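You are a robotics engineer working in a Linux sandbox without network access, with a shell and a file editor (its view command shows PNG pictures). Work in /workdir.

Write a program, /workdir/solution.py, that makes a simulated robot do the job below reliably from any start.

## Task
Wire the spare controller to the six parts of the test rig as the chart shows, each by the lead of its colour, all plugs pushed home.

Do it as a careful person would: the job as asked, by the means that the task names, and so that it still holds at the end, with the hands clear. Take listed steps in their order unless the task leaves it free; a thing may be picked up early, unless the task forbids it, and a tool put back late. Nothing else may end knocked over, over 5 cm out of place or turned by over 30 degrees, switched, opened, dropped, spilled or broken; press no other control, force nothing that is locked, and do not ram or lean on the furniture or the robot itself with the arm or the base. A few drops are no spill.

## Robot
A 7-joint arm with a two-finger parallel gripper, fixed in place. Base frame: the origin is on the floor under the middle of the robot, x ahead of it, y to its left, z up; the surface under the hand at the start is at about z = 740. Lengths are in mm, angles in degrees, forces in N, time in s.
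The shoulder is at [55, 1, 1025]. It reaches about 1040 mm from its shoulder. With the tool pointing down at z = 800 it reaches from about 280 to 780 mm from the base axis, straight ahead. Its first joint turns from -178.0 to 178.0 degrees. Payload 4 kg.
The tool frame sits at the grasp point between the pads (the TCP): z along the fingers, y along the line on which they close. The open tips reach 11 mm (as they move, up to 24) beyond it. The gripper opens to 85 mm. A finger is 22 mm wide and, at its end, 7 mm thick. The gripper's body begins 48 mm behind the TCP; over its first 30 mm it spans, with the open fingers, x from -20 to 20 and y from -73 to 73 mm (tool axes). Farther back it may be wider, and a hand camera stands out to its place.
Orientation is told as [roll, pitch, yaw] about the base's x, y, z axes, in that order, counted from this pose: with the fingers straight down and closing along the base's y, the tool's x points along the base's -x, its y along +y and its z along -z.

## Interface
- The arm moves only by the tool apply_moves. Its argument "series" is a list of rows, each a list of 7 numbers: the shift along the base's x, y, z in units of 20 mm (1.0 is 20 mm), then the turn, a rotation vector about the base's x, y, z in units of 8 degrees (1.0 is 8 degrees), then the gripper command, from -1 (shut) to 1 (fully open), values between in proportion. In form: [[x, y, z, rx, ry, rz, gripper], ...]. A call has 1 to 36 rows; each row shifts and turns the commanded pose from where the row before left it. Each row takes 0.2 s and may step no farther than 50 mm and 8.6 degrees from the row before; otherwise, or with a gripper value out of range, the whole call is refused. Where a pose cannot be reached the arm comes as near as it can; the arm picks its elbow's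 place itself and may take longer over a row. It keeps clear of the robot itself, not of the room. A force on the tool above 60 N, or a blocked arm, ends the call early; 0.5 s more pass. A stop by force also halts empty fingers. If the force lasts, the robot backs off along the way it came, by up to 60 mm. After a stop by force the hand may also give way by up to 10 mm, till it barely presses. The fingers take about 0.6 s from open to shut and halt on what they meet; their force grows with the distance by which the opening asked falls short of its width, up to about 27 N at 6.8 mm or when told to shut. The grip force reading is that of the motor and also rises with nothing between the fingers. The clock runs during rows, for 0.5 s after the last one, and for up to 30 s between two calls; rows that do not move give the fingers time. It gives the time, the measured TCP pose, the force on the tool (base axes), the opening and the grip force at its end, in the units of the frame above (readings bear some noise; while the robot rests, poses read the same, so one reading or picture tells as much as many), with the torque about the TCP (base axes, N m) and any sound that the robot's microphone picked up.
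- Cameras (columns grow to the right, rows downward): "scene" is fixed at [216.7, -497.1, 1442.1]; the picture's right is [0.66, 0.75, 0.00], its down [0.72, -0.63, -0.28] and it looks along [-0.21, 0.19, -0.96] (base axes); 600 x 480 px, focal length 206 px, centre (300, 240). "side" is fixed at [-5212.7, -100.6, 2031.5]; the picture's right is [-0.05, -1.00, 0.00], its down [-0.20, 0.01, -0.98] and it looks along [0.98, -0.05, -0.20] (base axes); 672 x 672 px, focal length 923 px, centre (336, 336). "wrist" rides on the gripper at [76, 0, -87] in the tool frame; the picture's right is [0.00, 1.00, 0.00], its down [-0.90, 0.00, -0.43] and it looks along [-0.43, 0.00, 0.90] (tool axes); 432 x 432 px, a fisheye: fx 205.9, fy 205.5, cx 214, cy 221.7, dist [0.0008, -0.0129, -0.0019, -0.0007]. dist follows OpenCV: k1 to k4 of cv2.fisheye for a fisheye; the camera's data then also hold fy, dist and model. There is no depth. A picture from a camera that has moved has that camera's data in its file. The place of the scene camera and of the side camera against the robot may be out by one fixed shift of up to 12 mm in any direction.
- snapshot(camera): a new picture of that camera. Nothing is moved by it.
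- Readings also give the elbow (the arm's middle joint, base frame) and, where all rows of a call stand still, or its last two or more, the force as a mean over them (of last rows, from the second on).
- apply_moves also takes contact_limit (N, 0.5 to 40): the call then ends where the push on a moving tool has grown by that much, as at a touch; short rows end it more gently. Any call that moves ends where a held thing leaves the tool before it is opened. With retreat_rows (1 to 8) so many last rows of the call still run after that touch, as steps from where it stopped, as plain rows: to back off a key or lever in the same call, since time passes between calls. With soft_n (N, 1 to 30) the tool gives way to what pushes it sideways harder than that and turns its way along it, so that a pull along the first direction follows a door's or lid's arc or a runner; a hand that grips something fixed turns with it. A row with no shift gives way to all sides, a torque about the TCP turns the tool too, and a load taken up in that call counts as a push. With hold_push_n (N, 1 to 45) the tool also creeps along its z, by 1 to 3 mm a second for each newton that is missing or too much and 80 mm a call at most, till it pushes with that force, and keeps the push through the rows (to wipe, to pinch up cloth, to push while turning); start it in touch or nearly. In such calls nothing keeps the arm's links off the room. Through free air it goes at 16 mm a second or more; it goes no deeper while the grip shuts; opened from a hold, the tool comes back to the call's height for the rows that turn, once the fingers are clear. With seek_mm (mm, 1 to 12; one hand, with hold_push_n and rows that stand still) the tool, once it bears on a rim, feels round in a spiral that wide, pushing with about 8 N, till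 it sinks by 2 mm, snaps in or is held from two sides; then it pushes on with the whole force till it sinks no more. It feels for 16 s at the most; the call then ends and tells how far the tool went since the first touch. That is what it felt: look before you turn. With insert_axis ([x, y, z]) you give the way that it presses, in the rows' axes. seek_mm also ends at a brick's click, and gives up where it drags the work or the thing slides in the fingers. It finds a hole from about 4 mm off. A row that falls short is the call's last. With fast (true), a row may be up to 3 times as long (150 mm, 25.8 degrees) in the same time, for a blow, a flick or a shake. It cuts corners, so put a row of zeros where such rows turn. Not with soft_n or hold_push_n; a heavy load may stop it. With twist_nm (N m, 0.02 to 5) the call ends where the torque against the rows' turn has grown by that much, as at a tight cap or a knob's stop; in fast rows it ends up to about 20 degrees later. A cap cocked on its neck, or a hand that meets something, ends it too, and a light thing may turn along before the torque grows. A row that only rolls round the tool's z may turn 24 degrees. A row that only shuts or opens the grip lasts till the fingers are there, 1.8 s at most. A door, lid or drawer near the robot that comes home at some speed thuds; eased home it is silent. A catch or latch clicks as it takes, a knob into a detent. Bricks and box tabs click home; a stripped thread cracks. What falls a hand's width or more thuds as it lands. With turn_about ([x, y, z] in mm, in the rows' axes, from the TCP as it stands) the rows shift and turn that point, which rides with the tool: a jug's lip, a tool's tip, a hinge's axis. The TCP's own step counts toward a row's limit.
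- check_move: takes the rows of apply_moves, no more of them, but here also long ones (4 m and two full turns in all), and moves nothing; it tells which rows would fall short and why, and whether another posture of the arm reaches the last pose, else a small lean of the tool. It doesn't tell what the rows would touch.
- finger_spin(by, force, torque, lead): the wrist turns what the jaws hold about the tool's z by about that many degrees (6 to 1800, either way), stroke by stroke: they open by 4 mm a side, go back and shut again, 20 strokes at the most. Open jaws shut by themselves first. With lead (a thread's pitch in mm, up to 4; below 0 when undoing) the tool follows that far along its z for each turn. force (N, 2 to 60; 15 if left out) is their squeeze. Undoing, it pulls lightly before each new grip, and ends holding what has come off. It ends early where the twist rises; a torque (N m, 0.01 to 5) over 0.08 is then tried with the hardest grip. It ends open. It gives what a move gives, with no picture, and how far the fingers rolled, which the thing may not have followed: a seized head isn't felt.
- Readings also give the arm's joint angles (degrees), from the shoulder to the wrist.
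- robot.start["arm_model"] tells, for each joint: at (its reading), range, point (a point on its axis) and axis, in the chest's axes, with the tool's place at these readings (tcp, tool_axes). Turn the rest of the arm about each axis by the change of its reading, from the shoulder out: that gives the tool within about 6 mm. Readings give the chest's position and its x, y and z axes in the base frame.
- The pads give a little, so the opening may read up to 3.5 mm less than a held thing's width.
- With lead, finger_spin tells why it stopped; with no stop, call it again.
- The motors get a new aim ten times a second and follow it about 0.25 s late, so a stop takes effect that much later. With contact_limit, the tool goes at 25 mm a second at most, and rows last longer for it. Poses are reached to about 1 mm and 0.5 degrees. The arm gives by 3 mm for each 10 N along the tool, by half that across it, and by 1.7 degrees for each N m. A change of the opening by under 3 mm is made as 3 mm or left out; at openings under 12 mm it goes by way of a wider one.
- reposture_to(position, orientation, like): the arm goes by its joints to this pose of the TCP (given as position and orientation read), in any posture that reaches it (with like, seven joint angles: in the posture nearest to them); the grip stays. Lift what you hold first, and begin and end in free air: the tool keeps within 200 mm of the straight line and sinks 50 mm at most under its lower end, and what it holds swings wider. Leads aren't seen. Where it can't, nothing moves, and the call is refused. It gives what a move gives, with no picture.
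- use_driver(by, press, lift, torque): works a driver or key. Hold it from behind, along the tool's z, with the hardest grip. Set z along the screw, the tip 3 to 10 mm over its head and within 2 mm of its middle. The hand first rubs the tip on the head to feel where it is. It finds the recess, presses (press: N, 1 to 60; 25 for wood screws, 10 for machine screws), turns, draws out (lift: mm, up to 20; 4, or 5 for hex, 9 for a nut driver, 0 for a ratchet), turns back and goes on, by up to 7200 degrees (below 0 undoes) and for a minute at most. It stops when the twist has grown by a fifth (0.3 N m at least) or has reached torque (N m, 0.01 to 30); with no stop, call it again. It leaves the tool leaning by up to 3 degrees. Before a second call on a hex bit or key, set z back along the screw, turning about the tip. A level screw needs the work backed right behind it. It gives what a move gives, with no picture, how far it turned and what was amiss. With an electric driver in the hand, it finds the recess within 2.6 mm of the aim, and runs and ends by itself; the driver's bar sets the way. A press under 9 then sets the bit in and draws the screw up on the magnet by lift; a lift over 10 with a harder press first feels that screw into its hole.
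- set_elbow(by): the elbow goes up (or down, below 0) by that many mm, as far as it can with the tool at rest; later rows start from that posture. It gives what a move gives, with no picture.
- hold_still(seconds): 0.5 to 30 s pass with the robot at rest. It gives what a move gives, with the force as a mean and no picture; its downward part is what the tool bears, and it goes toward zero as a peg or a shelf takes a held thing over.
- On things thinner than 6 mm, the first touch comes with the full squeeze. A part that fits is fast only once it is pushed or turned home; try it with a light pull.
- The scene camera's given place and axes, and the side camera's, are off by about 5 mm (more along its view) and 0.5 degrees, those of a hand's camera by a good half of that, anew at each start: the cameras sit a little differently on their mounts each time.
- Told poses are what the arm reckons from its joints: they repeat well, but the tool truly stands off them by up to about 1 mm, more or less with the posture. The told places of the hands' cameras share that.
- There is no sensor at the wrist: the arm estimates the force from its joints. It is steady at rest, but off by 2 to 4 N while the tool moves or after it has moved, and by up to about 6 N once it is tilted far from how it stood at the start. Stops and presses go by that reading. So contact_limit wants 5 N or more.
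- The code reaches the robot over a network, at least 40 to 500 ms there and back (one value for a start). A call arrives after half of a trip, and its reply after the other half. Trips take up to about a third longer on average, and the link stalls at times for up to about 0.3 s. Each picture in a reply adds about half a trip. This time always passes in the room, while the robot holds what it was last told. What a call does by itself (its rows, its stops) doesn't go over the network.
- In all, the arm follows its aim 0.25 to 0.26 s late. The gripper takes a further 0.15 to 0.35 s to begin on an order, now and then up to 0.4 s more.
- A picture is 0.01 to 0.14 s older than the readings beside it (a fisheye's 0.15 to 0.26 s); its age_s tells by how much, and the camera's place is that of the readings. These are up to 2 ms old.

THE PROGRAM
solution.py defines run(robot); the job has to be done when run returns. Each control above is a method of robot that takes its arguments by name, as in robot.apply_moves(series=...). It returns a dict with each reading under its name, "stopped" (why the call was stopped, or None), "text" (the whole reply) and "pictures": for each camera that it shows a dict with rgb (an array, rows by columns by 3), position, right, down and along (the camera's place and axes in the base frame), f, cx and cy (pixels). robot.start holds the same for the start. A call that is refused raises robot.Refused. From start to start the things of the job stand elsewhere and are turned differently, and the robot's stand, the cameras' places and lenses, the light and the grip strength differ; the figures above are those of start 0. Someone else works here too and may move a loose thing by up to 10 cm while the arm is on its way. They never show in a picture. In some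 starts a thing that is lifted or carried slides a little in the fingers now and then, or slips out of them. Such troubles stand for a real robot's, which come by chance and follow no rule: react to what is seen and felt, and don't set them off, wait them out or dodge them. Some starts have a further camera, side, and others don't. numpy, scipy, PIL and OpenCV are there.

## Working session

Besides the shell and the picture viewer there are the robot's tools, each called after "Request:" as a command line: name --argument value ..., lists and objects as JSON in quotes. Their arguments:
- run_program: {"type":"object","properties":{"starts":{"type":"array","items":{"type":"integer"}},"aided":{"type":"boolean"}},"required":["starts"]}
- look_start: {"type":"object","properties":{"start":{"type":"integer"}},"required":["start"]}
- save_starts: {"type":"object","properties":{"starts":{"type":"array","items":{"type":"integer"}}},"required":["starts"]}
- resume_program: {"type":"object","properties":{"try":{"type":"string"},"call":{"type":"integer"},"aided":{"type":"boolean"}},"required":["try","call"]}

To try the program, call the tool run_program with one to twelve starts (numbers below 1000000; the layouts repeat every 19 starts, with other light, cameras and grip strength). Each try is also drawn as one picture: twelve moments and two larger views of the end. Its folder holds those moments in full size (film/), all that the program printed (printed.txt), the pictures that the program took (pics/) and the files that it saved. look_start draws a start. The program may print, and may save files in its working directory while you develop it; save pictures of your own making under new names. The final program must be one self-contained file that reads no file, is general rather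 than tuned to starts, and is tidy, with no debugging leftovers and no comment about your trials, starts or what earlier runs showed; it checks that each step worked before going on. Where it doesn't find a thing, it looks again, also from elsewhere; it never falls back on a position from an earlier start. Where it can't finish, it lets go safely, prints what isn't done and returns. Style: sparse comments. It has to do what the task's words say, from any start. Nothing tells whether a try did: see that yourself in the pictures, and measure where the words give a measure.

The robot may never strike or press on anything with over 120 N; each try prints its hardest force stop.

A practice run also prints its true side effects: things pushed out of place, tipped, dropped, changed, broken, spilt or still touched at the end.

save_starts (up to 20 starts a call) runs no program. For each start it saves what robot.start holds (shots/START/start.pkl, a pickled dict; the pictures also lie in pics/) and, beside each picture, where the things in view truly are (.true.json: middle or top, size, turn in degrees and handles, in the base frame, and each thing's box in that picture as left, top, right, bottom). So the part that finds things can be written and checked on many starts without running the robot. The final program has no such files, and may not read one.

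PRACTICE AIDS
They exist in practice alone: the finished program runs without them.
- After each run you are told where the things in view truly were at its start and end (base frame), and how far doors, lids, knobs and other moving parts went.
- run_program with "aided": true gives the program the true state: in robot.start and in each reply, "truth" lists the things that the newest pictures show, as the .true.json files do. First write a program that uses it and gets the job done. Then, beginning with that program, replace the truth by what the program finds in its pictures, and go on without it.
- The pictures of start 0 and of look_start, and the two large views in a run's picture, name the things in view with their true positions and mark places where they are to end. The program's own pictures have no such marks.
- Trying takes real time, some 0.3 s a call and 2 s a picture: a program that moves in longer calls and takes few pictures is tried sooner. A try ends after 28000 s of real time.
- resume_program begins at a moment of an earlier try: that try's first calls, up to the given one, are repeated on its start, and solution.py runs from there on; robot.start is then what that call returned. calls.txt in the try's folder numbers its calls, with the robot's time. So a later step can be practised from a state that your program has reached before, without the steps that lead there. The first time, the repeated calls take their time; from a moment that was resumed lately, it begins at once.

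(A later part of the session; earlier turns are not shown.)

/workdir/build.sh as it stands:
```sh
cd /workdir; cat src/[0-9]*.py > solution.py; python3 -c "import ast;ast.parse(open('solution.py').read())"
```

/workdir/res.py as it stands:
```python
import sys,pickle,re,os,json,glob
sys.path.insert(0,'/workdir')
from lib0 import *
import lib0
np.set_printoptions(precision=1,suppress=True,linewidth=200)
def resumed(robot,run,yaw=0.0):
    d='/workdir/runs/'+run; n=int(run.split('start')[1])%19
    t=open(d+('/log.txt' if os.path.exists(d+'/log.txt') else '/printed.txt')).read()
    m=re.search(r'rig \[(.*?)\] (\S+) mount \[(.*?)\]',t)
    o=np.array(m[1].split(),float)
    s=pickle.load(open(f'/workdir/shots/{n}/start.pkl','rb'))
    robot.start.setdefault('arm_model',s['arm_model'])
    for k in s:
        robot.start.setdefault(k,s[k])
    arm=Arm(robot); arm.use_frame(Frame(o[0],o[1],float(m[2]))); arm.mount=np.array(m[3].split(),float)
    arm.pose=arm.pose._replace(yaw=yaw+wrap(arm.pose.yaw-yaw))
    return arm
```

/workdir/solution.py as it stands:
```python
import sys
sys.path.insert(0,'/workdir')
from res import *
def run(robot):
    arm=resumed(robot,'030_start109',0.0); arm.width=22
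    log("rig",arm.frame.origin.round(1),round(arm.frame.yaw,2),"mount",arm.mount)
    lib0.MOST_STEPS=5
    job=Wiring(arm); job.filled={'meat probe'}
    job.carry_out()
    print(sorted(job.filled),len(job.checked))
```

View /workdir/v/a.png

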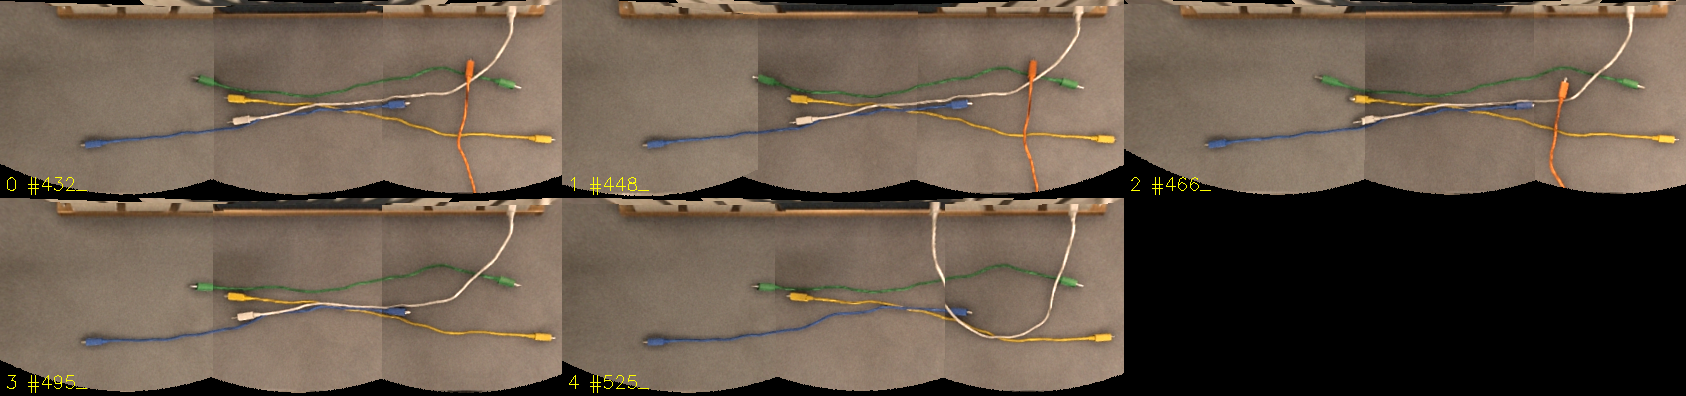

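```bash
cd /workdir; sh build.sh; cp solution.py lib0.py; cp solution.py bak/sol_041.py; awk 'length>120' src/*.py | grep -v "log(" | cut -c1-150
```

```text
                      [round(float(x), 1) if isinstance(x, (float, np.floating)) else str(x) for x in t] if isinstance(t, tuple) else t for t in thing
```

Request:
run_program --starts '[147,139,145,142,138,140,133,129,166,164,158,161]'

```text
start 147: the program ran to its end; ended at 1237 s after 759 calls; force stops 0; side effects: none; picture: runs/041_start147/film.png
truly, at the start (base frame, mm): blue lead middle [339.0, 388.0, 743.0]; blue plug middle [303.0, 661.0, 746.0], turned 178.0 degrees; blue plug middle [370.0, 115.0, 746.0], turned -135.0 degrees; red lead middle [235.0, 409.0, 743.0]; red plug middle [235.0, 685.0, 746.0], turned 143.0 degrees; red plug middle [234.0, 133.0, 746.0], turned 150.0 degrees; orange lead middle [493.0, 424.0, 743.0]; orange plug middle [497.0, 700.0, 746.0], turned 58.0 degrees; orange plug middle [489.0, 149.0, 746.0], turned 102.0 degrees; yellow lead middle [349.0, 132.0, 743.0]; yellow plug middle [388.0, 405.0, 746.0], turned 175.0 degrees; yellow plug middle [310.0, -141.0, 746.0], turned 77.0 degrees; green lead middle [446.0, 301.0, 743.0]; green plug middle [476.0, 577.0, 746.0], turned -17.0 degrees; green plug middle [417.0, 25.0, 746.0], turned -175.0 degrees; white lead middle [400.0, 218.0, 743.0]
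truly, at the end (base frame, mm): blue lead middle [379.0, 495.0, 757.0]; blue plug middle [515.0, 567.0, 785.0], turned -9.0 degrees; blue plug middle [516.0, 400.0, 785.0], turned -136.0 degrees; red lead middle [391.0, 506.0, 760.0]; red plug middle [515.0, 657.0, 785.0], turned 89.0 degrees; red plug middle [515.0, 356.0, 784.0], turned -161.0 degrees; orange lead middle [454.0, 331.0, 763.0]; orange plug middle [515.0, 477.0, 785.0], turned -109.0 degrees; orange plug middle [516.0, 312.0, 785.0], turned 134.0 degrees; yellow lead middle [384.0, 133.0, 763.0]; yellow plug middle [516.0, 268.0, 785.0], turned -45.0 degrees; yellow plug middle [516.0, 13.0, 784.0], turned 178.0 degrees; green lead middle [406.0, 125.0, 756.0]; green plug middle [518.0, 224.0, 785.0], turned 64.0 degrees; green plug middle [518.0, 103.0, 785.0], turned 170.0 degrees; white lead middle [385.0, 51.0, 757.0]
Planning anew: there is no room for the fingers.
Planning anew: the fingers shut to 0.7 mm.
Planning anew: there is no room for the fingers.
Planning anew: there is no room for the fingers.
Planning anew: there is no room for the fingers.
Planning anew: the hand met something.
Planning anew: there is no room for the fingers.
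All six leads are wired as the chart shows, and every plug is home.

start 139: the program ran to its end; ended at 1350 s after 736 calls; force stops 0; side effects: none; picture: runs/041_start139/film.png
truly, at the start (base frame, mm): blue lead middle [376.0, 276.0, 743.0]; blue plug middle [387.0, 552.0, 746.0], turned 79.0 degrees; blue plug middle [365.0, 1.0, 746.0], turned 156.0 degrees; red lead middle [296.0, 273.0, 743.0]; red plug middle [325.0, 545.0, 746.0], turned 172.0 degrees; red plug middle [264.0, 2.0, 746.0], turned 18.0 degrees; orange lead middle [475.0, 356.0, 743.0]; orange plug middle [465.0, 631.0, 746.0], turned 53.0 degrees; orange plug middle [482.0, 81.0, 746.0], turned 103.0 degrees; yellow lead middle [326.0, 190.0, 743.0]; yellow plug middle [286.0, 457.0, 746.0], turned 28.0 degrees; yellow plug middle [295.0, -79.0, 746.0], turned 162.0 degrees; green lead middle [385.0, 168.0, 743.0]; green plug middle [402.0, 445.0, 746.0], turned 2.0 degrees; green plug middle [369.0, -110.0, 746.0], turned 171.0 degrees; white lead middle [443.0, 123.0, 743.0]
truly, at the end (base frame, mm): blue lead middle [377.0, 439.0, 756.0]; blue plug middle [515.0, 517.0, 785.0], turned -4.0 degrees; blue plug middle [515.0, 351.0, 784.0], turned 127.0 degrees; red lead middle [391.0, 458.0, 761.0]; red plug middle [515.0, 608.0, 785.0], turned 81.0 degrees; red plug middle [516.0, 306.0, 785.0], turned -169.0 degrees; orange lead middle [386.0, 320.0, 758.0]; orange plug middle [515.0, 428.0, 785.0], turned 78.0 degrees; orange plug middle [515.0, 262.0, 784.0], turned -169.0 degrees; yellow lead middle [386.0, 98.0, 760.0]; yellow plug middle [516.0, 218.0, 785.0], turned 61.0 degrees; yellow plug middle [516.0, -37.0, 784.0], turned -130.0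 degrees; green lead middle [381.0, 145.0, 759.0]; green plug middle [518.0, 174.0, 785.0], turned -24.0 degrees; green plug middle [518.0, 53.0, 785.0], turned 144.0 degrees; white lead middle [385.0, 5.0, 757.0]
Planning anew: there is no room for the fingers.
Planning anew: there is no room for the fingers.
Planning anew: there is no room for the fingers.
Planning anew: there is no room for the fingers.
Planning anew: there is no room for the fingers.
All six leads are wired as the chart shows, and every plug is home.

start 145: the program ran to its end; ended at 1138 s after 601 calls; force stops 0; side effects: none; picture: runs/041_start145/film.png
truly, at the start (base frame, mm): blue lead middle [272.0, -476.0, 743.0]; blue plug middle [543.0, -516.0, 746.0], turned -21.0 degrees; blue plug middle [-2.0, -465.0, 746.0], turned -18.0 degrees; red lead middle [394.0, -265.0, 743.0]; red plug middle [670.0, -278.0, 746.0], turned 51.0 degrees; red plug middle [119.0, -252.0, 746.0], turned 57.0 degrees; orange lead middle [361.0, -481.0, 743.0]; orange plug middle [630.0, -471.0, 746.0], turned -101.0 degrees; orange plug middle [89.0, -503.0, 746.0], turned -92.0 degrees; yellow lead middle [217.0, -291.0, 743.0]; yellow plug middle [493.0, -299.0, 746.0], turned -69.0 degrees; yellow plug middle [-58.0, -283.0, 746.0], turned 57.0 degrees; green lead middle [303.0, -390.0, 743.0]; green plug middle [580.0, -391.0, 746.0], turned -86.0 degrees; green plug middle [24.0, -388.0, 746.0], turned 84.0 degrees; white lead middle [369.0, -338.0, 743.0]
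truly, at the end (base frame, mm): blue lead middle [475.0, -405.0, 762.0]; blue plug middle [618.0, -515.0, 785.0], turned -177.0 degrees; blue plug middle [450.0, -516.0, 784.0], turned 17.0 degrees; red lead middle [557.0, -392.0, 761.0]; red plug middle [707.0, -516.0, 785.0], turned -1.0 degrees; red plug middle [407.0, -516.0, 784.0], turned 57.0 degrees; orange lead middle [439.0, -379.0, 757.0]; orange plug middle [527.0, -516.0, 785.0], turned -12.0 degrees; orange plug middle [362.0, -516.0, 784.0], turned 49.0 degrees; yellow lead middle [192.0, -384.0, 759.0]; yellow plug middle [318.0, -516.0, 785.0], turned -147.0 degrees; yellow plug middle [63.0, -516.0, 784.0], turned 73.0 degrees; green lead middle [151.0, -404.0, 757.0]; green plug middle [274.0, -518.0, 785.0], turned -57.0 degrees; green plug middle [153.0, -518.0, 785.0], turned 60.0 degrees; white lead middle [105.0, -384.0, 758.0]
Planning anew: there is no room for the fingers.
Planning anew: there is no room for the fingers.
All six leads are wired as the chart shows, and every plug is home.

start 142: the program ran to its end; ended at 1226 s after 651 calls; force stops 0; side effects: none; picture: runs/041_start142/film.png
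truly, at the start (base frame, mm): blue lead middle [331.0, 436.0, 743.0]; blue plug middle [348.0, 711.0, 746.0], turned 90.0 degrees; blue plug middle [313.0, 161.0, 746.0], turned 150.0 degrees; red lead middle [269.0, 360.0, 743.0]; red plug middle [302.0, 634.0, 746.0], turned 129.0 degrees; red plug middle [237.0, 86.0, 746.0], turned 133.0 degrees; orange lead middle [484.0, 494.0, 743.0]; orange plug middle [490.0, 769.0, 746.0], turned 107.0 degrees; orange plug middle [477.0, 218.0, 746.0], turned 86.0 degrees; yellow lead middle [277.0, 275.0, 743.0]; yellow plug middle [267.0, 550.0, 746.0], turned -92.0 degrees; yellow plug middle [273.0, -1.0, 746.0], turned 121.0 degrees; green lead middle [393.0, 332.0, 743.0]; green plug middle [409.0, 610.0, 746.0], turned 1.0 degrees; green plug middle [378.0, 55.0, 746.0], turned 172.0 degrees; white lead middle [420.0, 187.0, 743.0]
truly, at the end (base frame, mm): blue lead middle [380.0, 548.0, 757.0]; blue plug middle [515.0, 617.0, 785.0], turned 88.0 degrees; blue plug middle [515.0, 450.0, 785.0], turned 154.0 degrees; red lead middle [391.0, 557.0, 760.0]; red plug middle [515.0, 406.0, 784.0], turned -125.0 degrees; orange lead middle [425.0, 376.0, 760.0]; orange plug middle [515.0, 527.0, 784.0], turned -80.0 degrees; orange plug middle [516.0, 362.0, 785.0], turned 140.0 degrees; yellow lead middle [384.0, 185.0, 760.0]; yellow plug middle [516.0, 318.0, 785.0], turned -73.0 degrees; yellow plug middle [516.0, 63.0, 784.0], turned -145.0 degrees; green lead middle [463.0, 278.0, 756.0]; green plug middle [518.0, 274.0, 785.0], turned 63.0 degrees; green plug middle [518.0, 153.0, 785.0], turned 37.0 degrees; white lead middle [385.0, 98.0, 758.0]; white plug middle [518.0, 230.0, 785.0], turned -25.0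 degrees
Planning anew: the fingers shut to 0.0 mm.
Planning anew: there is no room for the fingers.
Planning anew: there is no room for the fingers.
Planning anew: there is no room for the fingers.
All six leads are wired as the chart shows, and every plug is home.

start 138: the program ran to its end; ended at 1248 s after 741 calls; force stops 0; side effects: none; picture: runs/041_start138/film.png
truly, at the start (base frame, mm): blue lead middle [440.0, 406.0, 743.0]; blue plug middle [385.0, 677.0, 746.0], turned 96.0 degrees; blue plug middle [495.0, 136.0, 746.0], turned -175.0 degrees; red lead middle [255.0, 236.0, 743.0]; red plug middle [252.0, 512.0, 746.0], turned 144.0 degrees; red plug middle [258.0, -40.0, 746.0], turned 151.0 degrees; orange lead middle [408.0, 316.0, 743.0]; orange plug middle [371.0, 590.0, 746.0], turned 110.0 degrees; orange plug middle [445.0, 43.0, 746.0], turned 93.0 degrees; yellow lead middle [332.0, 157.0, 743.0]; yellow plug middle [295.0, 430.0, 746.0], turned 25.0 degrees; yellow plug middle [383.0, -113.0, 746.0], turned -140.0 degrees; green lead middle [499.0, 289.0, 743.0]; green plug middle [494.0, 567.0, 746.0], turned 8.0 degrees; green plug middle [503.0, 11.0, 746.0], turned 171.0 degrees; white lead middle [364.0, 85.0, 743.0]
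truly, at the end (base frame, mm): blue lead middle [380.0, 458.0, 757.0]; blue plug middle [515.0, 517.0, 785.0], turned 31.0 degrees; blue plug middle [515.0, 350.0, 784.0], turned -173.0 degrees; red lead middle [391.0, 460.0, 761.0]; red plug middle [516.0, 306.0, 785.0], turned 143.0 degrees; orange lead middle [384.0, 319.0, 757.0]; orange plug middle [515.0, 427.0, 784.0], turned -75.0 degrees; orange plug middle [515.0, 262.0, 784.0], turned 178.0 degrees; yellow lead middle [384.0, 91.0, 759.0]; yellow plug middle [515.0, 218.0, 784.0], turned 42.0 degrees; yellow plug middle [516.0, -37.0, 784.0], turned 167.0 degrees; green lead middle [448.0, 183.0, 756.0]; green plug middle [518.0, 174.0, 785.0], turned 67.0 degrees; green plug middle [518.0, 53.0, 785.0], turned 90.0 degrees; white lead middle [385.0, -4.0, 757.0]; white plug middle [518.0, 130.0, 784.0], turned 23.0 degrees
Planning anew: the fingers shut to 0.0 mm.
Planning anew: there is no room for the fingers.
Planning anew: there is no room for the fingers.
Planning anew: there is no room for the fingers.
Planning anew: the fingers shut to 3.2 mm.
All six leads are wired as the chart shows, and every plug is home.

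start 140: the program ran to its end; ended at 886 s after 522 calls; force stops 0; side effects: none; picture: runs/041_start140/film.png
truly, at the start (base frame, mm): blue lead middle [502.0, 292.0, 743.0]; blue plug middle [485.0, 568.0, 746.0], turned 97.0 degrees; blue plug middle [519.0, 17.0, 746.0], turned 157.0 degrees; red lead middle [400.0, 204.0, 743.0]; red plug middle [403.0, 479.0, 746.0], turned 143.0 degrees; red plug middle [397.0, -72.0, 746.0], turned 149.0 degrees; orange lead middle [643.0, 311.0, 743.0]; orange plug middle [654.0, 586.0, 746.0], turned 169.0 degrees; orange plug middle [628.0, 35.0, 746.0], turned 75.0 degrees; yellow lead middle [440.0, 160.0, 743.0]; yellow plug middle [437.0, 436.0, 746.0], turned 23.0 degrees; yellow plug middle [444.0, -116.0, 746.0], turned 149.0 degrees; green lead middle [622.0, 191.0, 743.0]; green plug middle [625.0, 468.0, 746.0], turned 23.0 degrees; green plug middle [605.0, -86.0, 746.0], turned 161.0 degrees; white lead middle [489.0, 106.0, 743.0]
truly, at the end (base frame, mm): blue lead middle [535.0, 373.0, 758.0]; blue plug middle [665.0, 467.0, 785.0], turned 71.0 degrees; blue plug middle [665.0, 300.0, 784.0], turned 167.0 degrees; red lead middle [541.0, 405.0, 763.0]; red plug middle [666.0, 557.0, 785.0], turned 89.0 degrees; red plug middle [666.0, 256.0, 784.0], turned 175.0 degrees; orange lead middle [530.0, 313.0, 759.0]; orange plug middle [666.0, 377.0, 785.0], turned -79.0 degrees; orange plug middle [666.0, 212.0, 785.0], turned -169.0 degrees; yellow lead middle [534.0, 41.0, 759.0]; yellow plug middle [665.0, 168.0, 784.0], turned 18.0 degrees; yellow plug middle [666.0, -87.0, 784.0], turned 179.0 degrees; green lead middle [607.0, 95.0, 759.0]; green plug middle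 [668.0, 124.0, 785.0], turned 79.0 degrees; green plug middle [668.0, 3.0, 785.0], turned 114.0 degrees; white lead middle [534.0, -49.0, 757.0]
Planning anew: there is no room for the fingers.
All six leads are wired as the chart shows, and every plug is home.

start 133: the program ran to its end; ended at 939 s after 563 calls; force stops 0; side effects: none; picture: runs/041_start133/film.png
truly, at the start (base frame, mm): blue lead middle [406.0, -422.0, 743.0]; blue plug middle [681.0, -420.0, 746.0], turned 101.0 degrees; blue plug middle [130.0, -425.0, 746.0], turned 88.0 degrees; red lead middle [443.0, -225.0, 743.0]; red plug middle [717.0, -257.0, 746.0], turned 10.0 degrees; red plug middle [168.0, -197.0, 746.0], turned 25.0 degrees; orange lead middle [325.0, -368.0, 743.0]; orange plug middle [601.0, -361.0, 746.0], turned 26.0 degrees; orange plug middle [49.0, -375.0, 746.0], turned -4.0 degrees; yellow lead middle [137.0, -306.0, 743.0]; yellow plug middle [400.0, -251.0, 746.0], turned -85.0 degrees; yellow plug middle [-134.0, -317.0, 746.0], turned 100.0 degrees; green lead middle [215.0, -430.0, 743.0]; green plug middle [489.0, -472.0, 746.0], turned 63.0 degrees; green plug middle [-62.0, -416.0, 746.0], turned 47.0 degrees; white lead middle [176.0, -266.0, 743.0]
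truly, at the end (base frame, mm): blue lead middle [453.0, -332.0, 757.0]; blue plug middle [567.0, -466.0, 784.0], turned -10.0 degrees; blue plug middle [400.0, -466.0, 785.0], turned 104.0 degrees; red lead middle [505.0, -342.0, 760.0]; red plug middle [657.0, -466.0, 785.0], turned -126.0 degrees; red plug middle [356.0, -466.0, 784.0], turned 72.0 degrees; orange lead middle [424.0, -354.0, 758.0]; orange plug middle [477.0, -466.0, 785.0], turned -127.0 degrees; orange plug middle [312.0, -466.0, 784.0], turned 106.0 degrees; yellow lead middle [135.0, -336.0, 758.0]; yellow plug middle [268.0, -466.0, 785.0], turned -42.0 degrees; yellow plug middle [13.0, -466.0, 785.0], turned 61.0 degrees; green lead middle [155.0, -326.0, 759.0]; green plug middle [224.0, -468.0, 785.0], turned -21.0 degrees; green plug middle [103.0, -468.0, 785.0], turned 20.0 degrees; white lead middle [52.0, -333.0, 760.0]
Planning anew: there is no room for the fingers.
Planning anew: the fingers shut to 0.0 mm.
All six leads are wired as the chart shows, and every plug is home.

start 129: the program ran to its end; ended at 846 s after 550 calls; force stops 0; side effects: none; picture: runs/041_start129/film.png
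truly, at the start (base frame, mm): blue lead middle [498.0, 317.0, 743.0]; blue plug middle [441.0, 583.0, 746.0], turned -179.0 degrees; blue plug middle [553.0, 52.0, 746.0], turned 7.0 degrees; red lead middle [426.0, 228.0, 743.0]; red plug middle [442.0, 503.0, 746.0], turned 3.0 degrees; red plug middle [409.0, -48.0, 746.0], turned 135.0 degrees; orange lead middle [585.0, 154.0, 743.0]; orange plug middle [591.0, 430.0, 746.0], turned 105.0 degrees; orange plug middle [579.0, -121.0, 746.0], turned 84.0 degrees; yellow lead middle [383.0, -12.0, 743.0]; yellow plug middle [378.0, 264.0, 746.0], turned 23.0 degrees; yellow plug middle [389.0, -288.0, 746.0], turned 149.0 degrees; green lead middle [497.0, 174.0, 743.0]; green plug middle [496.0, 449.0, 746.0], turned -9.0 degrees; green plug middle [493.0, -103.0, 746.0], turned -171.0 degrees; white lead middle [465.0, 18.0, 743.0]
truly, at the end (base frame, mm): blue lead middle [479.0, 347.0, 757.0]; blue plug middle [615.0, 417.0, 784.0], turned -19.0 degrees; blue plug middle [616.0, 250.0, 785.0], turned -161.0 degrees; red lead middle [491.0, 355.0, 762.0]; red plug middle [615.0, 507.0, 785.0], turned 22.0 degrees; red plug middle [615.0, 206.0, 784.0], turned 162.0 degrees; orange lead middle [481.0, 224.0, 759.0]; orange plug middle [615.0, 327.0, 784.0], turned 16.0 degrees; orange plug middle [615.0, 162.0, 784.0], turned 170.0 degrees; yellow lead middle [484.0, -8.0, 762.0]; yellow plug middle [616.0, 118.0, 785.0], turned -64.0 degrees; yellow plug middle [616.0, -137.0, 785.0], turned -125.0 degrees; green lead middle [477.0, 17.0, 759.0]; green plug middle [618.0, 74.0, 785.0], turned 10.0 degrees; green plug middle [618.0, -47.0, 785.0], turned 168.0 degrees; white lead middle [484.0, -101.0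, 757.0]
All six leads are wired as the chart shows, and every plug is home.

start 166: the program ran to its end; ended at 1821 s after 907 calls; force stops 0; side effects: none; picture: runs/041_start166/film.png
truly, at the start (base frame, mm): blue lead middle [339.0, 388.0, 743.0]; blue plug middle [303.0, 661.0, 746.0], turned 178.0 degrees; blue plug middle [370.0, 115.0, 746.0], turned -135.0 degrees; red lead middle [235.0, 409.0, 743.0]; red plug middle [235.0, 685.0, 746.0], turned 143.0 degrees; red plug middle [234.0, 133.0, 746.0], turned 150.0 degrees; orange lead middle [493.0, 424.0, 743.0]; orange plug middle [489.0, 149.0, 746.0], turned 102.0 degrees; yellow lead middle [349.0, 132.0, 743.0]; yellow plug middle [388.0, 405.0, 746.0], turned 175.0 degrees; yellow plug middle [310.0, -141.0, 746.0], turned 77.0 degrees; green lead middle [446.0, 301.0, 743.0]; green plug middle [476.0, 577.0, 746.0], turned -17.0 degrees; green plug middle [417.0, 25.0, 746.0], turned -175.0 degrees; white lead middle [400.0, 218.0, 743.0]; white plug middle [500.0, 473.0, 750.0], turned 171.0 degrees
truly, at the end (base frame, mm): blue lead middle [400.0, 520.0, 758.0]; blue plug middle [515.0, 567.0, 785.0], turned -9.0 degrees; blue plug middle [515.0, 400.0, 785.0], turned -168.0 degrees; red lead middle [390.0, 507.0, 759.0]; red plug middle [515.0, 357.0, 785.0], turned 143.0 degrees; orange lead middle [406.0, 342.0, 759.0]; orange plug middle [515.0, 477.0, 784.0], turned -47.0 degrees; orange plug middle [515.0, 312.0, 784.0], turned 142.0 degrees; yellow lead middle [386.0, 139.0, 758.0]; yellow plug middle [515.0, 268.0, 784.0], turned 55.0 degrees; yellow plug middle [516.0, 13.0, 785.0], turned 170.0 degrees; green lead middle [380.0, 154.0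, 757.0]; green plug middle [518.0, 224.0, 785.0], turned 65.0 degrees; green plug middle [518.0, 103.0, 784.0], turned 157.0 degrees; white lead middle [416.0, 14.0, 758.0]; white plug middle [518.0, 180.0, 784.0], turned -83.0 degrees
Planning anew: there is no room for the fingers.
Planning anew: the fingers shut to 0.0 mm.
Planning anew: there is no room for the fingers.
Planning anew: there is no room for the fingers.
Planning anew: the hand met something.
Planning anew: there is no room for the fingers.
Planning anew: there is no room for the fingers.
Planning anew: there is no room for the fingers.
Planning anew: there is no room for the fingers.
All six leads are wired as the chart shows, and every plug is home.

start 164: the program ran to its end; ended at 1276 s after 726 calls; force stops 0; side effects: none; picture: runs/041_start164/film.png
truly, at the start (base frame, mm): blue lead middle [272.0, -476.0, 743.0]; blue plug middle [543.0, -516.0, 746.0], turned -21.0 degrees; blue plug middle [-2.0, -465.0, 746.0], turned -18.0 degrees; red lead middle [394.0, -265.0, 743.0]; red plug middle [670.0, -278.0, 746.0], turned 51.0 degrees; red plug middle [119.0, -252.0, 746.0], turned 57.0 degrees; orange lead middle [361.0, -481.0, 743.0]; orange plug middle [630.0, -471.0, 746.0], turned -101.0 degrees; orange plug middle [89.0, -503.0, 746.0], turned -92.0 degrees; yellow lead middle [217.0, -291.0, 743.0]; yellow plug middle [493.0, -299.0, 746.0], turned -69.0 degrees; yellow plug middle [-58.0, -283.0, 746.0], turned 57.0 degrees; green lead middle [303.0, -390.0, 743.0]; green plug middle [580.0, -391.0, 746.0], turned -86.0 degrees; green plug middle [24.0, -388.0, 746.0], turned 84.0 degrees; white lead middle [369.0, -338.0, 743.0]
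truly, at the end (base frame, mm): blue lead middle [547.0, -385.0, 758.0]; blue plug middle [617.0, -516.0, 785.0], turned 180.0 degrees; blue plug middle [450.0, -516.0, 784.0], turned 39.0 degrees; red lead middle [556.0, -391.0, 762.0]; red plug middle [707.0, -516.0, 785.0], turned 0.0 degrees; red plug middle [406.0, -516.0, 785.0], turned 62.0 degrees; orange lead middle [482.0, -389.0, 758.0]; orange plug middle [527.0, -516.0, 785.0], turned -34.0 degrees; orange plug middle [362.0, -516.0, 785.0], turned 12.0 degrees; yellow lead middle [169.0, -388.0, 761.0]; yellow plug middle [318.0, -516.0, 785.0], turned -88.0 degrees; yellow plug middle [63.0, -516.0, 784.0], turned 78.0 degrees; green lead middle [178.0, -382.0, 757.0]; green plug middle [274.0, -518.0, 785.0], turned -45.0 degrees; green plug middle [153.0, -518.0, 785.0], turned 70.0 degrees; white lead middle [123.0, -387.0, 761.0]
Planning anew: there is no room for the fingers.
Planning anew: there is no room for the fingers.
Planning anew: the fingers shut to 0.0 mm.
Planning anew: there is no room for the fingers.
Planning anew: the fingers shut to 0.0 mm.
Planning anew: there is no room for the fingers.
Planning anew: there is no room for the fingers.
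All six leads are wired as the chart shows, and every plug is home.

start 158: the program ran to its end; ended at 1314 s after 846 calls; force stops 0; side effects: none; picture: runs/041_start158/film.png
truly, at the start (base frame, mm): blue lead middle [376.0, 276.0, 743.0]; blue plug middle [387.0, 552.0, 746.0], turned 79.0 degrees; blue plug middle [365.0, 1.0, 746.0], turned 156.0 degrees; red lead middle [296.0, 273.0, 743.0]; red plug middle [325.0, 545.0, 746.0], turned 172.0 degrees; red plug middle [264.0, 2.0, 746.0], turned 18.0 degrees; orange lead middle [475.0, 356.0, 743.0]; orange plug middle [465.0, 631.0, 746.0], turned 53.0 degrees; orange plug middle [482.0, 81.0, 746.0], turned 103.0 degrees; yellow lead middle [326.0, 190.0, 743.0]; yellow plug middle [286.0, 457.0, 746.0], turned 28.0 degrees; yellow plug middle [295.0, -79.0, 746.0], turned 162.0 degrees; green lead middle [385.0, 168.0, 743.0]; green plug middle [402.0, 445.0, 746.0], turned 2.0 degrees; green plug middle [369.0, -110.0, 746.0], turned 171.0 degrees; white lead middle [443.0, 123.0, 743.0]
truly, at the end (base frame, mm): blue lead middle [378.0, 427.0, 758.0]; blue plug middle [515.0, 517.0, 784.0], turned -91.0 degrees; blue plug middle [515.0, 350.0, 784.0], turned -90.0 degrees; red lead middle [391.0, 460.0, 762.0]; red plug middle [515.0, 607.0, 785.0], turned -6.0 degrees; red plug middle [515.0, 306.0, 784.0], turned -120.0 degrees; orange lead middle [379.0, 343.0, 758.0]; orange plug middle [515.0, 427.0, 785.0], turned 68.0 degrees; orange plug middle [515.0, 262.0, 784.0], turned 170.0 degrees; yellow lead middle [384.0, 93.0, 760.0]; yellow plug middle [516.0, 218.0, 785.0], turned 7.0 degrees; yellow plug middle [516.0, -37.0, 785.0], turned -168.0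 degrees; green lead middle [387.0, 79.0, 757.0]; green plug middle [518.0, 174.0, 785.0], turned -29.0 degrees; green plug middle [518.0, 53.0, 785.0], turned 179.0 degrees; white lead middle [385.0, 4.0, 757.0]
Planning anew: there is no room for the fingers.
Planning anew: there is no room for the fingers.
Planning anew: there is no room for the fingers.
Planning anew: there is no room for the fingers.
Planning anew: there is no room for the fingers.
Planning anew: there is no room for the fingers.
Planning anew: there is no room for the fingers.
All six leads are wired as the chart shows, and every plug is home.

start 161: the program ran to its end; ended at 1184 s after 628 calls; force stops 0; side effects: none; picture: runs/041_start161/film.png
truly, at the start (base frame, mm): blue lead middle [331.0, 436.0, 743.0]; blue plug middle [348.0, 711.0, 746.0], turned 90.0 degrees; blue plug middle [313.0, 161.0, 746.0], turned 150.0 degrees; red lead middle [269.0, 360.0, 743.0]; red plug middle [302.0, 634.0, 746.0], turned 129.0 degrees; red plug middle [237.0, 86.0, 746.0], turned 133.0 degrees; orange lead middle [484.0, 494.0, 743.0]; orange plug middle [490.0, 769.0, 746.0], turned 107.0 degrees; yellow lead middle [277.0, 275.0, 743.0]; yellow plug middle [267.0, 550.0, 746.0], turned -92.0 degrees; yellow plug middle [273.0, -1.0, 746.0], turned 121.0 degrees; green lead middle [393.0, 332.0, 743.0]; green plug middle [378.0, 55.0, 746.0], turned 172.0 degrees; white lead middle [420.0, 187.0, 743.0]; white plug middle [471.0, 460.0, 746.0], turned -5.0 degrees; white plug middle [369.0, -86.0, 746.0], turned 165.0 degrees
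truly, at the end (base frame, mm): blue lead middle [380.0, 546.0, 757.0]; blue plug middle [515.0, 617.0, 785.0], turned 78.0 degrees; blue plug middle [516.0, 450.0, 785.0], turned 142.0 degrees; red lead middle [391.0, 554.0, 760.0]; red plug middle [515.0, 406.0, 785.0], turned 135.0 degrees; orange lead middle [427.0, 373.0, 759.0]; orange plug middle [515.0, 527.0, 784.0], turned -15.0 degrees; orange plug middle [516.0, 362.0, 785.0], turned 137.0 degrees; yellow lead middle [385.0, 183.0, 759.0]; yellow plug middle [515.0, 318.0, 784.0], turned 20.0 degrees; yellow plug middle [516.0, 63.0, 785.0], turned -113.0 degrees; green lead middle [457.0, 143.0, 758.0]; green plug middle [518.0, 274.0, 785.0], turned 61.0 degrees; green plug middle [518.0, 153.0, 785.0], turned -90.0 degrees; white lead middle [394.0, 130.0, 757.0]; white plug middle [518.0, 230.0, 785.0], turned -32.0 degrees
Planning anew: there is no room for the fingers.
Planning anew: there is no room for the fingers.
All six leads are wired as the chart shows, and every plug is home.
```

```bash
cd /workdir; for d in runs/041_*; do echo "$d POP=$(grep -c POP $d/log.txt) HANG=$(grep -c HANGS $d/log.txt) SHORT=$(grep -c SHORT $d/log.txt) STOP=$(grep -c STOP $d/log.txt) steps=$(grep -c '^T' $d/log.txt) snapchecks=$(grep 'press' $d/log.txt | grep -c snap) thud=$(grep -c thud $d/log.txt)"; done; python3 sm.py runs/041_start166 | cut -c1-210
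```

```text
runs/041_start129 POP=0 HANG=0 SHORT=0 STOP=0 steps=28 snapchecks=0 thud=0
runs/041_start133 POP=0 HANG=0 SHORT=0 STOP=0 steps=28 snapchecks=0 thud=0
runs/041_start138 POP=0 HANG=0 SHORT=0 STOP=0 steps=36 snapchecks=0 thud=0
runs/041_start139 POP=0 HANG=0 SHORT=0 STOP=0 steps=35 snapchecks=0 thud=0
runs/041_start140 POP=0 HANG=0 SHORT=0 STOP=0 steps=28 snapchecks=0 thud=0
runs/041_start142 POP=0 HANG=0 SHORT=0 STOP=0 steps=33 snapchecks=0 thud=0
runs/041_start145 POP=0 HANG=0 SHORT=0 STOP=0 steps=32 snapchecks=0 thud=0
runs/041_start147 POP=0 HANG=0 SHORT=0 STOP=0 steps=38 snapchecks=0 thud=0
runs/041_start158 POP=0 HANG=0 SHORT=0 STOP=1 steps=39 snapchecks=0 thud=0
runs/041_start161 POP=0 HANG=0 SHORT=0 STOP=0 steps=32 snapchecks=0 thud=0
runs/041_start164 POP=0 HANG=0 SHORT=0 STOP=0 steps=39 snapchecks=0 thud=0
runs/041_start166 POP=0 HANG=0 SHORT=0 STOP=1 steps=44 snapchecks=0 thud=0
rig [528.9 291.5 740. ] 0.22 mount [-2.8 -1.6  5.2 -0.1  0.4 -0.2] [12, 11, 7, 8] shoulder [-466. -294.  285.]
#0 59.2 orange port 3 [orange [ -40.8 -143 6 ] -90.4 0.0] False | rake [-42.8 -78.1 2 ] [[-41 -78.1 24.7] 0.0 40.0 0.0] | down [-0.2 0.3 1.4] [1 2.1 6.1] | raked [-60 -0.2 1.3] [5 1.8 4.6]
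#1 97.3 orange port 3 [orange [ -94.6 -143 6 ] -90.3 0.0] True | close [ -94.4 -142.1 6.9] -90.9 1.2] 0.01 | way False 1736 | way True 1232 | TROUBLE Blocked(there is no room for the fingers) None []
#2 133.5 orange port 3 [orange [ -94.5 -142.8 6 ] -90.3 0.0] False | drag 292 at(-60 82.6 2 -107.7 4 ) roll-8.0 to(-223.6 157.8 29.3) yaw 72.3>108.2 | pinch 0.0 | TROUBLE Blocked(the fingers shut to 0.0 mm) Non
#3 167.1 orange port 3 [orange [ -94.5 -143.1 6 ] -92.5 0.0] True | close [ -94.4 -142 6.7] -92.6 0.5] 0.01 | way False 1568 | way True 1104 | TROUBLE Blocked(there is no room for the fingers) None []
#4 210.2 orange port 3 [orange [ -94.9 -143 6 ] -92.2 0.0] False | drag 353 at(-94.9 -143 6 -92.2 12 ) roll0.0 to(-213.4 -68.5 29.3) yaw -92.2>-41.1 | pinch 12.0
#5 261.9 green port 5 [green [-54.1 284.6 6 ] 78.4 0.0] True | close [-54.1 284 7 ] 79.4 1.2] 0.0 | way False 904 | way True None | TROUBLE Blocked(there is no room for the fingers) None []
#6 291.8 orange port 3 [orange [-221.8 -94.7 6 ] -85.2 0.0] True | close [-221.9 -94 6.8] -85.2 1.0] 0.0 | way False 0 | pinch 12.0 | hole port 3 0.0 [ 0.1 -0.1 -0 ] | push [ 0.2 -0.9 -0.8] True
#7 355.9 orange igniter [orange [-31.2 395.1 6 ] 93.5 0.0] False | drag 624 at(-89.5 123.3 2 42.1 4 ) roll0.0 to(-174.9 71.2 29.3) yaw 42.1>29.8 | pinch 4.8 | STOP 376.7 stopped in row 6: the held thing left th
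#8 396.7 orange igniter [orange [-30.3 327.9 6 ] 77.3 0.0] False | drag 176 at(-99.1 154.3 2 50.9 4 ) roll0.0 to(-242.9 46.1 29.3) yaw 50.9>33.0 | pinch 2.4
#9 442.0 orange igniter [orange [-104 174.5 6 ] 36.9 0.0] True | close [-104.4 174.9 6.6] 37.3 1.4] 0.0 | way False 0 | pinch 12.3 | hole igniter 0.0 [-0.3 0 -0 ] | push [ 0.3 -0.4 -0.4] True
#10 491.6 green pit sensor [green [-115.9 -257.4 6 ] -96.2 0.0] True | close [-115.5 -256.4 7 ] -97.6 0.8] 0.01 | way False 72 | way True 80 | pinch 12.0 | hole pit sensor 0.0 [-0.7 -0.1 -0 ] | push [-0.7 -1.2 
#11 548.8 green port 5 [green [-53 287.3 6 ] 76.2 0.0] False fenced | drag 449 at(-125 -11.8 2 88.6 4 ) roll0.0 to(-180.8 -245.2 29.3) yaw 88.6>88.6 | pinch 3.3
#12 602.8 green port 5 [green [-111.2 53.3 6 ] 73.8 0.0] True | close [-111.4 53.1 6.3] 74.5 1.4] 0.0 | way False 0 | pinch 12.0 | hole port 5 0.0 [ 0.3 0.3 -0 ] | push [-1.5 -1.1 -0.3] True
#13 663.9 white meat probe [white [-197.6 -356.7 6 ] -120.5 0.0] True | close [-197.3 -356.8 6.3] -119.3 1.9] 0.08 | way False 824 | way True 216 | pinch 12.0 | hole meat probe 0.0 [-1.6 -0.1 -0 ] | push [ 2.1 
#14 722.2 white port 6 [white [-133.6 97.4 6 ] 67.2 0.0] False fenced | drag 467 at(-141 -251.9 2 116.5 4 ) roll0.0 to(-98.4 -406.1 29.3) yaw -63.5>-58.3 | pinch 2.4
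#15 769.4 white port 6 [white [-180.6 -21.7 6 ] 98.9 0.0] False fenced | drag 223 at(-187.2 -265.9 2 99.2 4 ) roll0.0 to(-211.8 -342.1 29.3) yaw -80.8>-84.9 | pinch 3.3
#16 817.2 white port 6 [white [-186.7 -97.7 6 ] 77.2 0.0] True | close [-186.5 -97.5 4.9] 76.6 2.5] 0.09 | way False 2264 | way True 1704 | TROUBLE Blocked(there is no room for the fingers) None []
#17 860.8 white port 6 [white [-186.9 -98.5 6 ] 77.3 0.0] False | drag 202 at(-191 -381.8 2 128.6 4 ) roll0.0 to(-131 -381.4 29.3) yaw -231.4>-219.9 | pinch 2.4
#18 918.3 white port 6 [white [-191.2 -105.4 6 ] 79.9 0.0] True | close [-190.3 -104.3 5 ] 79.7 2.0] 0.08 | way False 632 | way True 440 | pinch 12.3 | hole port 6 0.0 [-0.5 0.3 -0 ] | push [ 0.1 -0.5 -0.7] Tru
#19 980.2 blue fan [blue [-226.9 371 6 ] 97.3 0.0] True | close [-226.6 371.4 5.7] 97.1 1.0] 0.0 | way False 0 | pinch 12.0 | hole fan 0.0 [-0.8 0.2 -0 ] | push [ 0.6 -0.8 -0.2] True
#20 1032.6 blue port 1 [blue [-143.5 -179.7 6 ] -87.1 0.0] False fenced | drag 364 at(-153 171.4 2 -111.8 4 ) roll0.0 to(-115.3 326.9 29.3) yaw -111.8>-117.1 | pinch 2.4
#21 1080.0 blue port 1 [blue [-143 -87 6] -57.0 0.0] False fenced | drag 147 at(-196.8 123.8 2 -94.8 4 ) roll0.0 to(-245.8 358.7 29.3) yaw -94.8>-94.8 | pinch 3.3
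#22 1134.7 blue port 1 [blue [-185.4 142.5 6 ] -70.2 0.0] True | close [-185.4 143.8 8.8] -69.4 -7.9] 0.03 | way False 4352 | way True 2488 | TROUBLE Blocked(there is no room for the fingers) None []
#23 1179.0 blue port 1 [blue [-185.3 143.6 6 ] 110.2 0.0] False | drag 88 at(-221.1 219.1 2 -63.6 4 ) roll0.0 to(-148 251.6 29.3) yaw -63.6>-95.3 | pinch 2.1
#24 1220.1 blue port 1 [blue [-151.8 168.8 6 ] -54.5 0.0] True | close [-152.2 170.4 6.9] -54.7 0.9] 0.03 | way False 2792 | way True 2432 | TROUBLE Blocked(there is no room for the fingers) None []
#25 1252.6 blue port 1 [blue [-151.7 169.4 6 ] -54.2 0.0] False | drag 94 at(-230.9 297.1 2 -68.2 4 ) roll0.0 to(-201.9 349.6 29.3) yaw -68.2>-85.6 | pinch 3.3
#26 1296.0 blue port 1 [blue [-174.8 201.9 6 ] -64.3 0.0] True | close [-174.5 202.4 6.7] -64.4 1.6] 0.01 | way False 0 | pinch 12.0 | hole port 1 0.0 [ 0.1 0.1 -0 ] | push [ 0 -1 -0.5] True
#27 1356.3 yellow port 4 [yellow [-201.9 155.5 6 ] -79.5 0.0] True | close [-202.4 167.3 6.7] 92.4 0.8] 0.02 | way False 2216 | way True 2048 | TROUBLE Blocked(there is no room for the fingers) None []
#28 1393.4 yellow auger [yellow [-214.6 -383.6 6 ] -95.9 0.0] True | close [-214.6 -383.3 6.6] -96.0 1.1] 0.01 | way False 0 | pinch 12.0 | hole auger 0.0 [-1.5 -0.1 -0 ] | push [ 0.8 -0.6 -0.6] True
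#29 1447.8 yellow port 4 [yellow [-206.3 174.7 6 ] 98.7 0.0] False fenced | drag 371 at(-183.7 -46.7 2 107.8 4 ) roll0.0 to(-113.9 -144.3 29.3) yaw 107.8>119.9 | pinch 3.3
#30 1495.0 yellow port 4 [yellow [-220.4 86 6 ] 134.9 0.0] True | close [-220.3 85.9 6 ] 135.4 0.6] 0.01 | way False 320 | way True 24 | pinch 12.0 | hole port 4 0.0 [ 0 0.1 -0 ] | push [-0.5 -1.1 -0.5] True
#31 1559.6 red port 2 [red [-296.2 -156.7 6 ] -91.9 0.0] True | close [-295.9 -156.4 6.5] -90.6 0.6] 0.0 | way False 0 | pinch 12.0 | hole port 2 0.0 [-0.3 -0.1 -0 ] | push [ 0.7 -0.9 -0.9] True
#32 1624.1 red battery [red [-291.1 454.5 6 ] 84.2 0.0] True | close [-291.6 455.4 5.9] 83.2 1.4] 0.01 | way False 0 | pinch 12.0 | hole battery 12.0 [-1.7 0.2 -0 ] | push [ 1 -1.1 -0.3] True
  checks fan:0.11 ignit:0.47 port1:0.37 port2:1.0 port3:1.63 port4:1.06 port5:0.99 port6:0.82 pitse:2.43 auger:0.88 meatp:0.63
```

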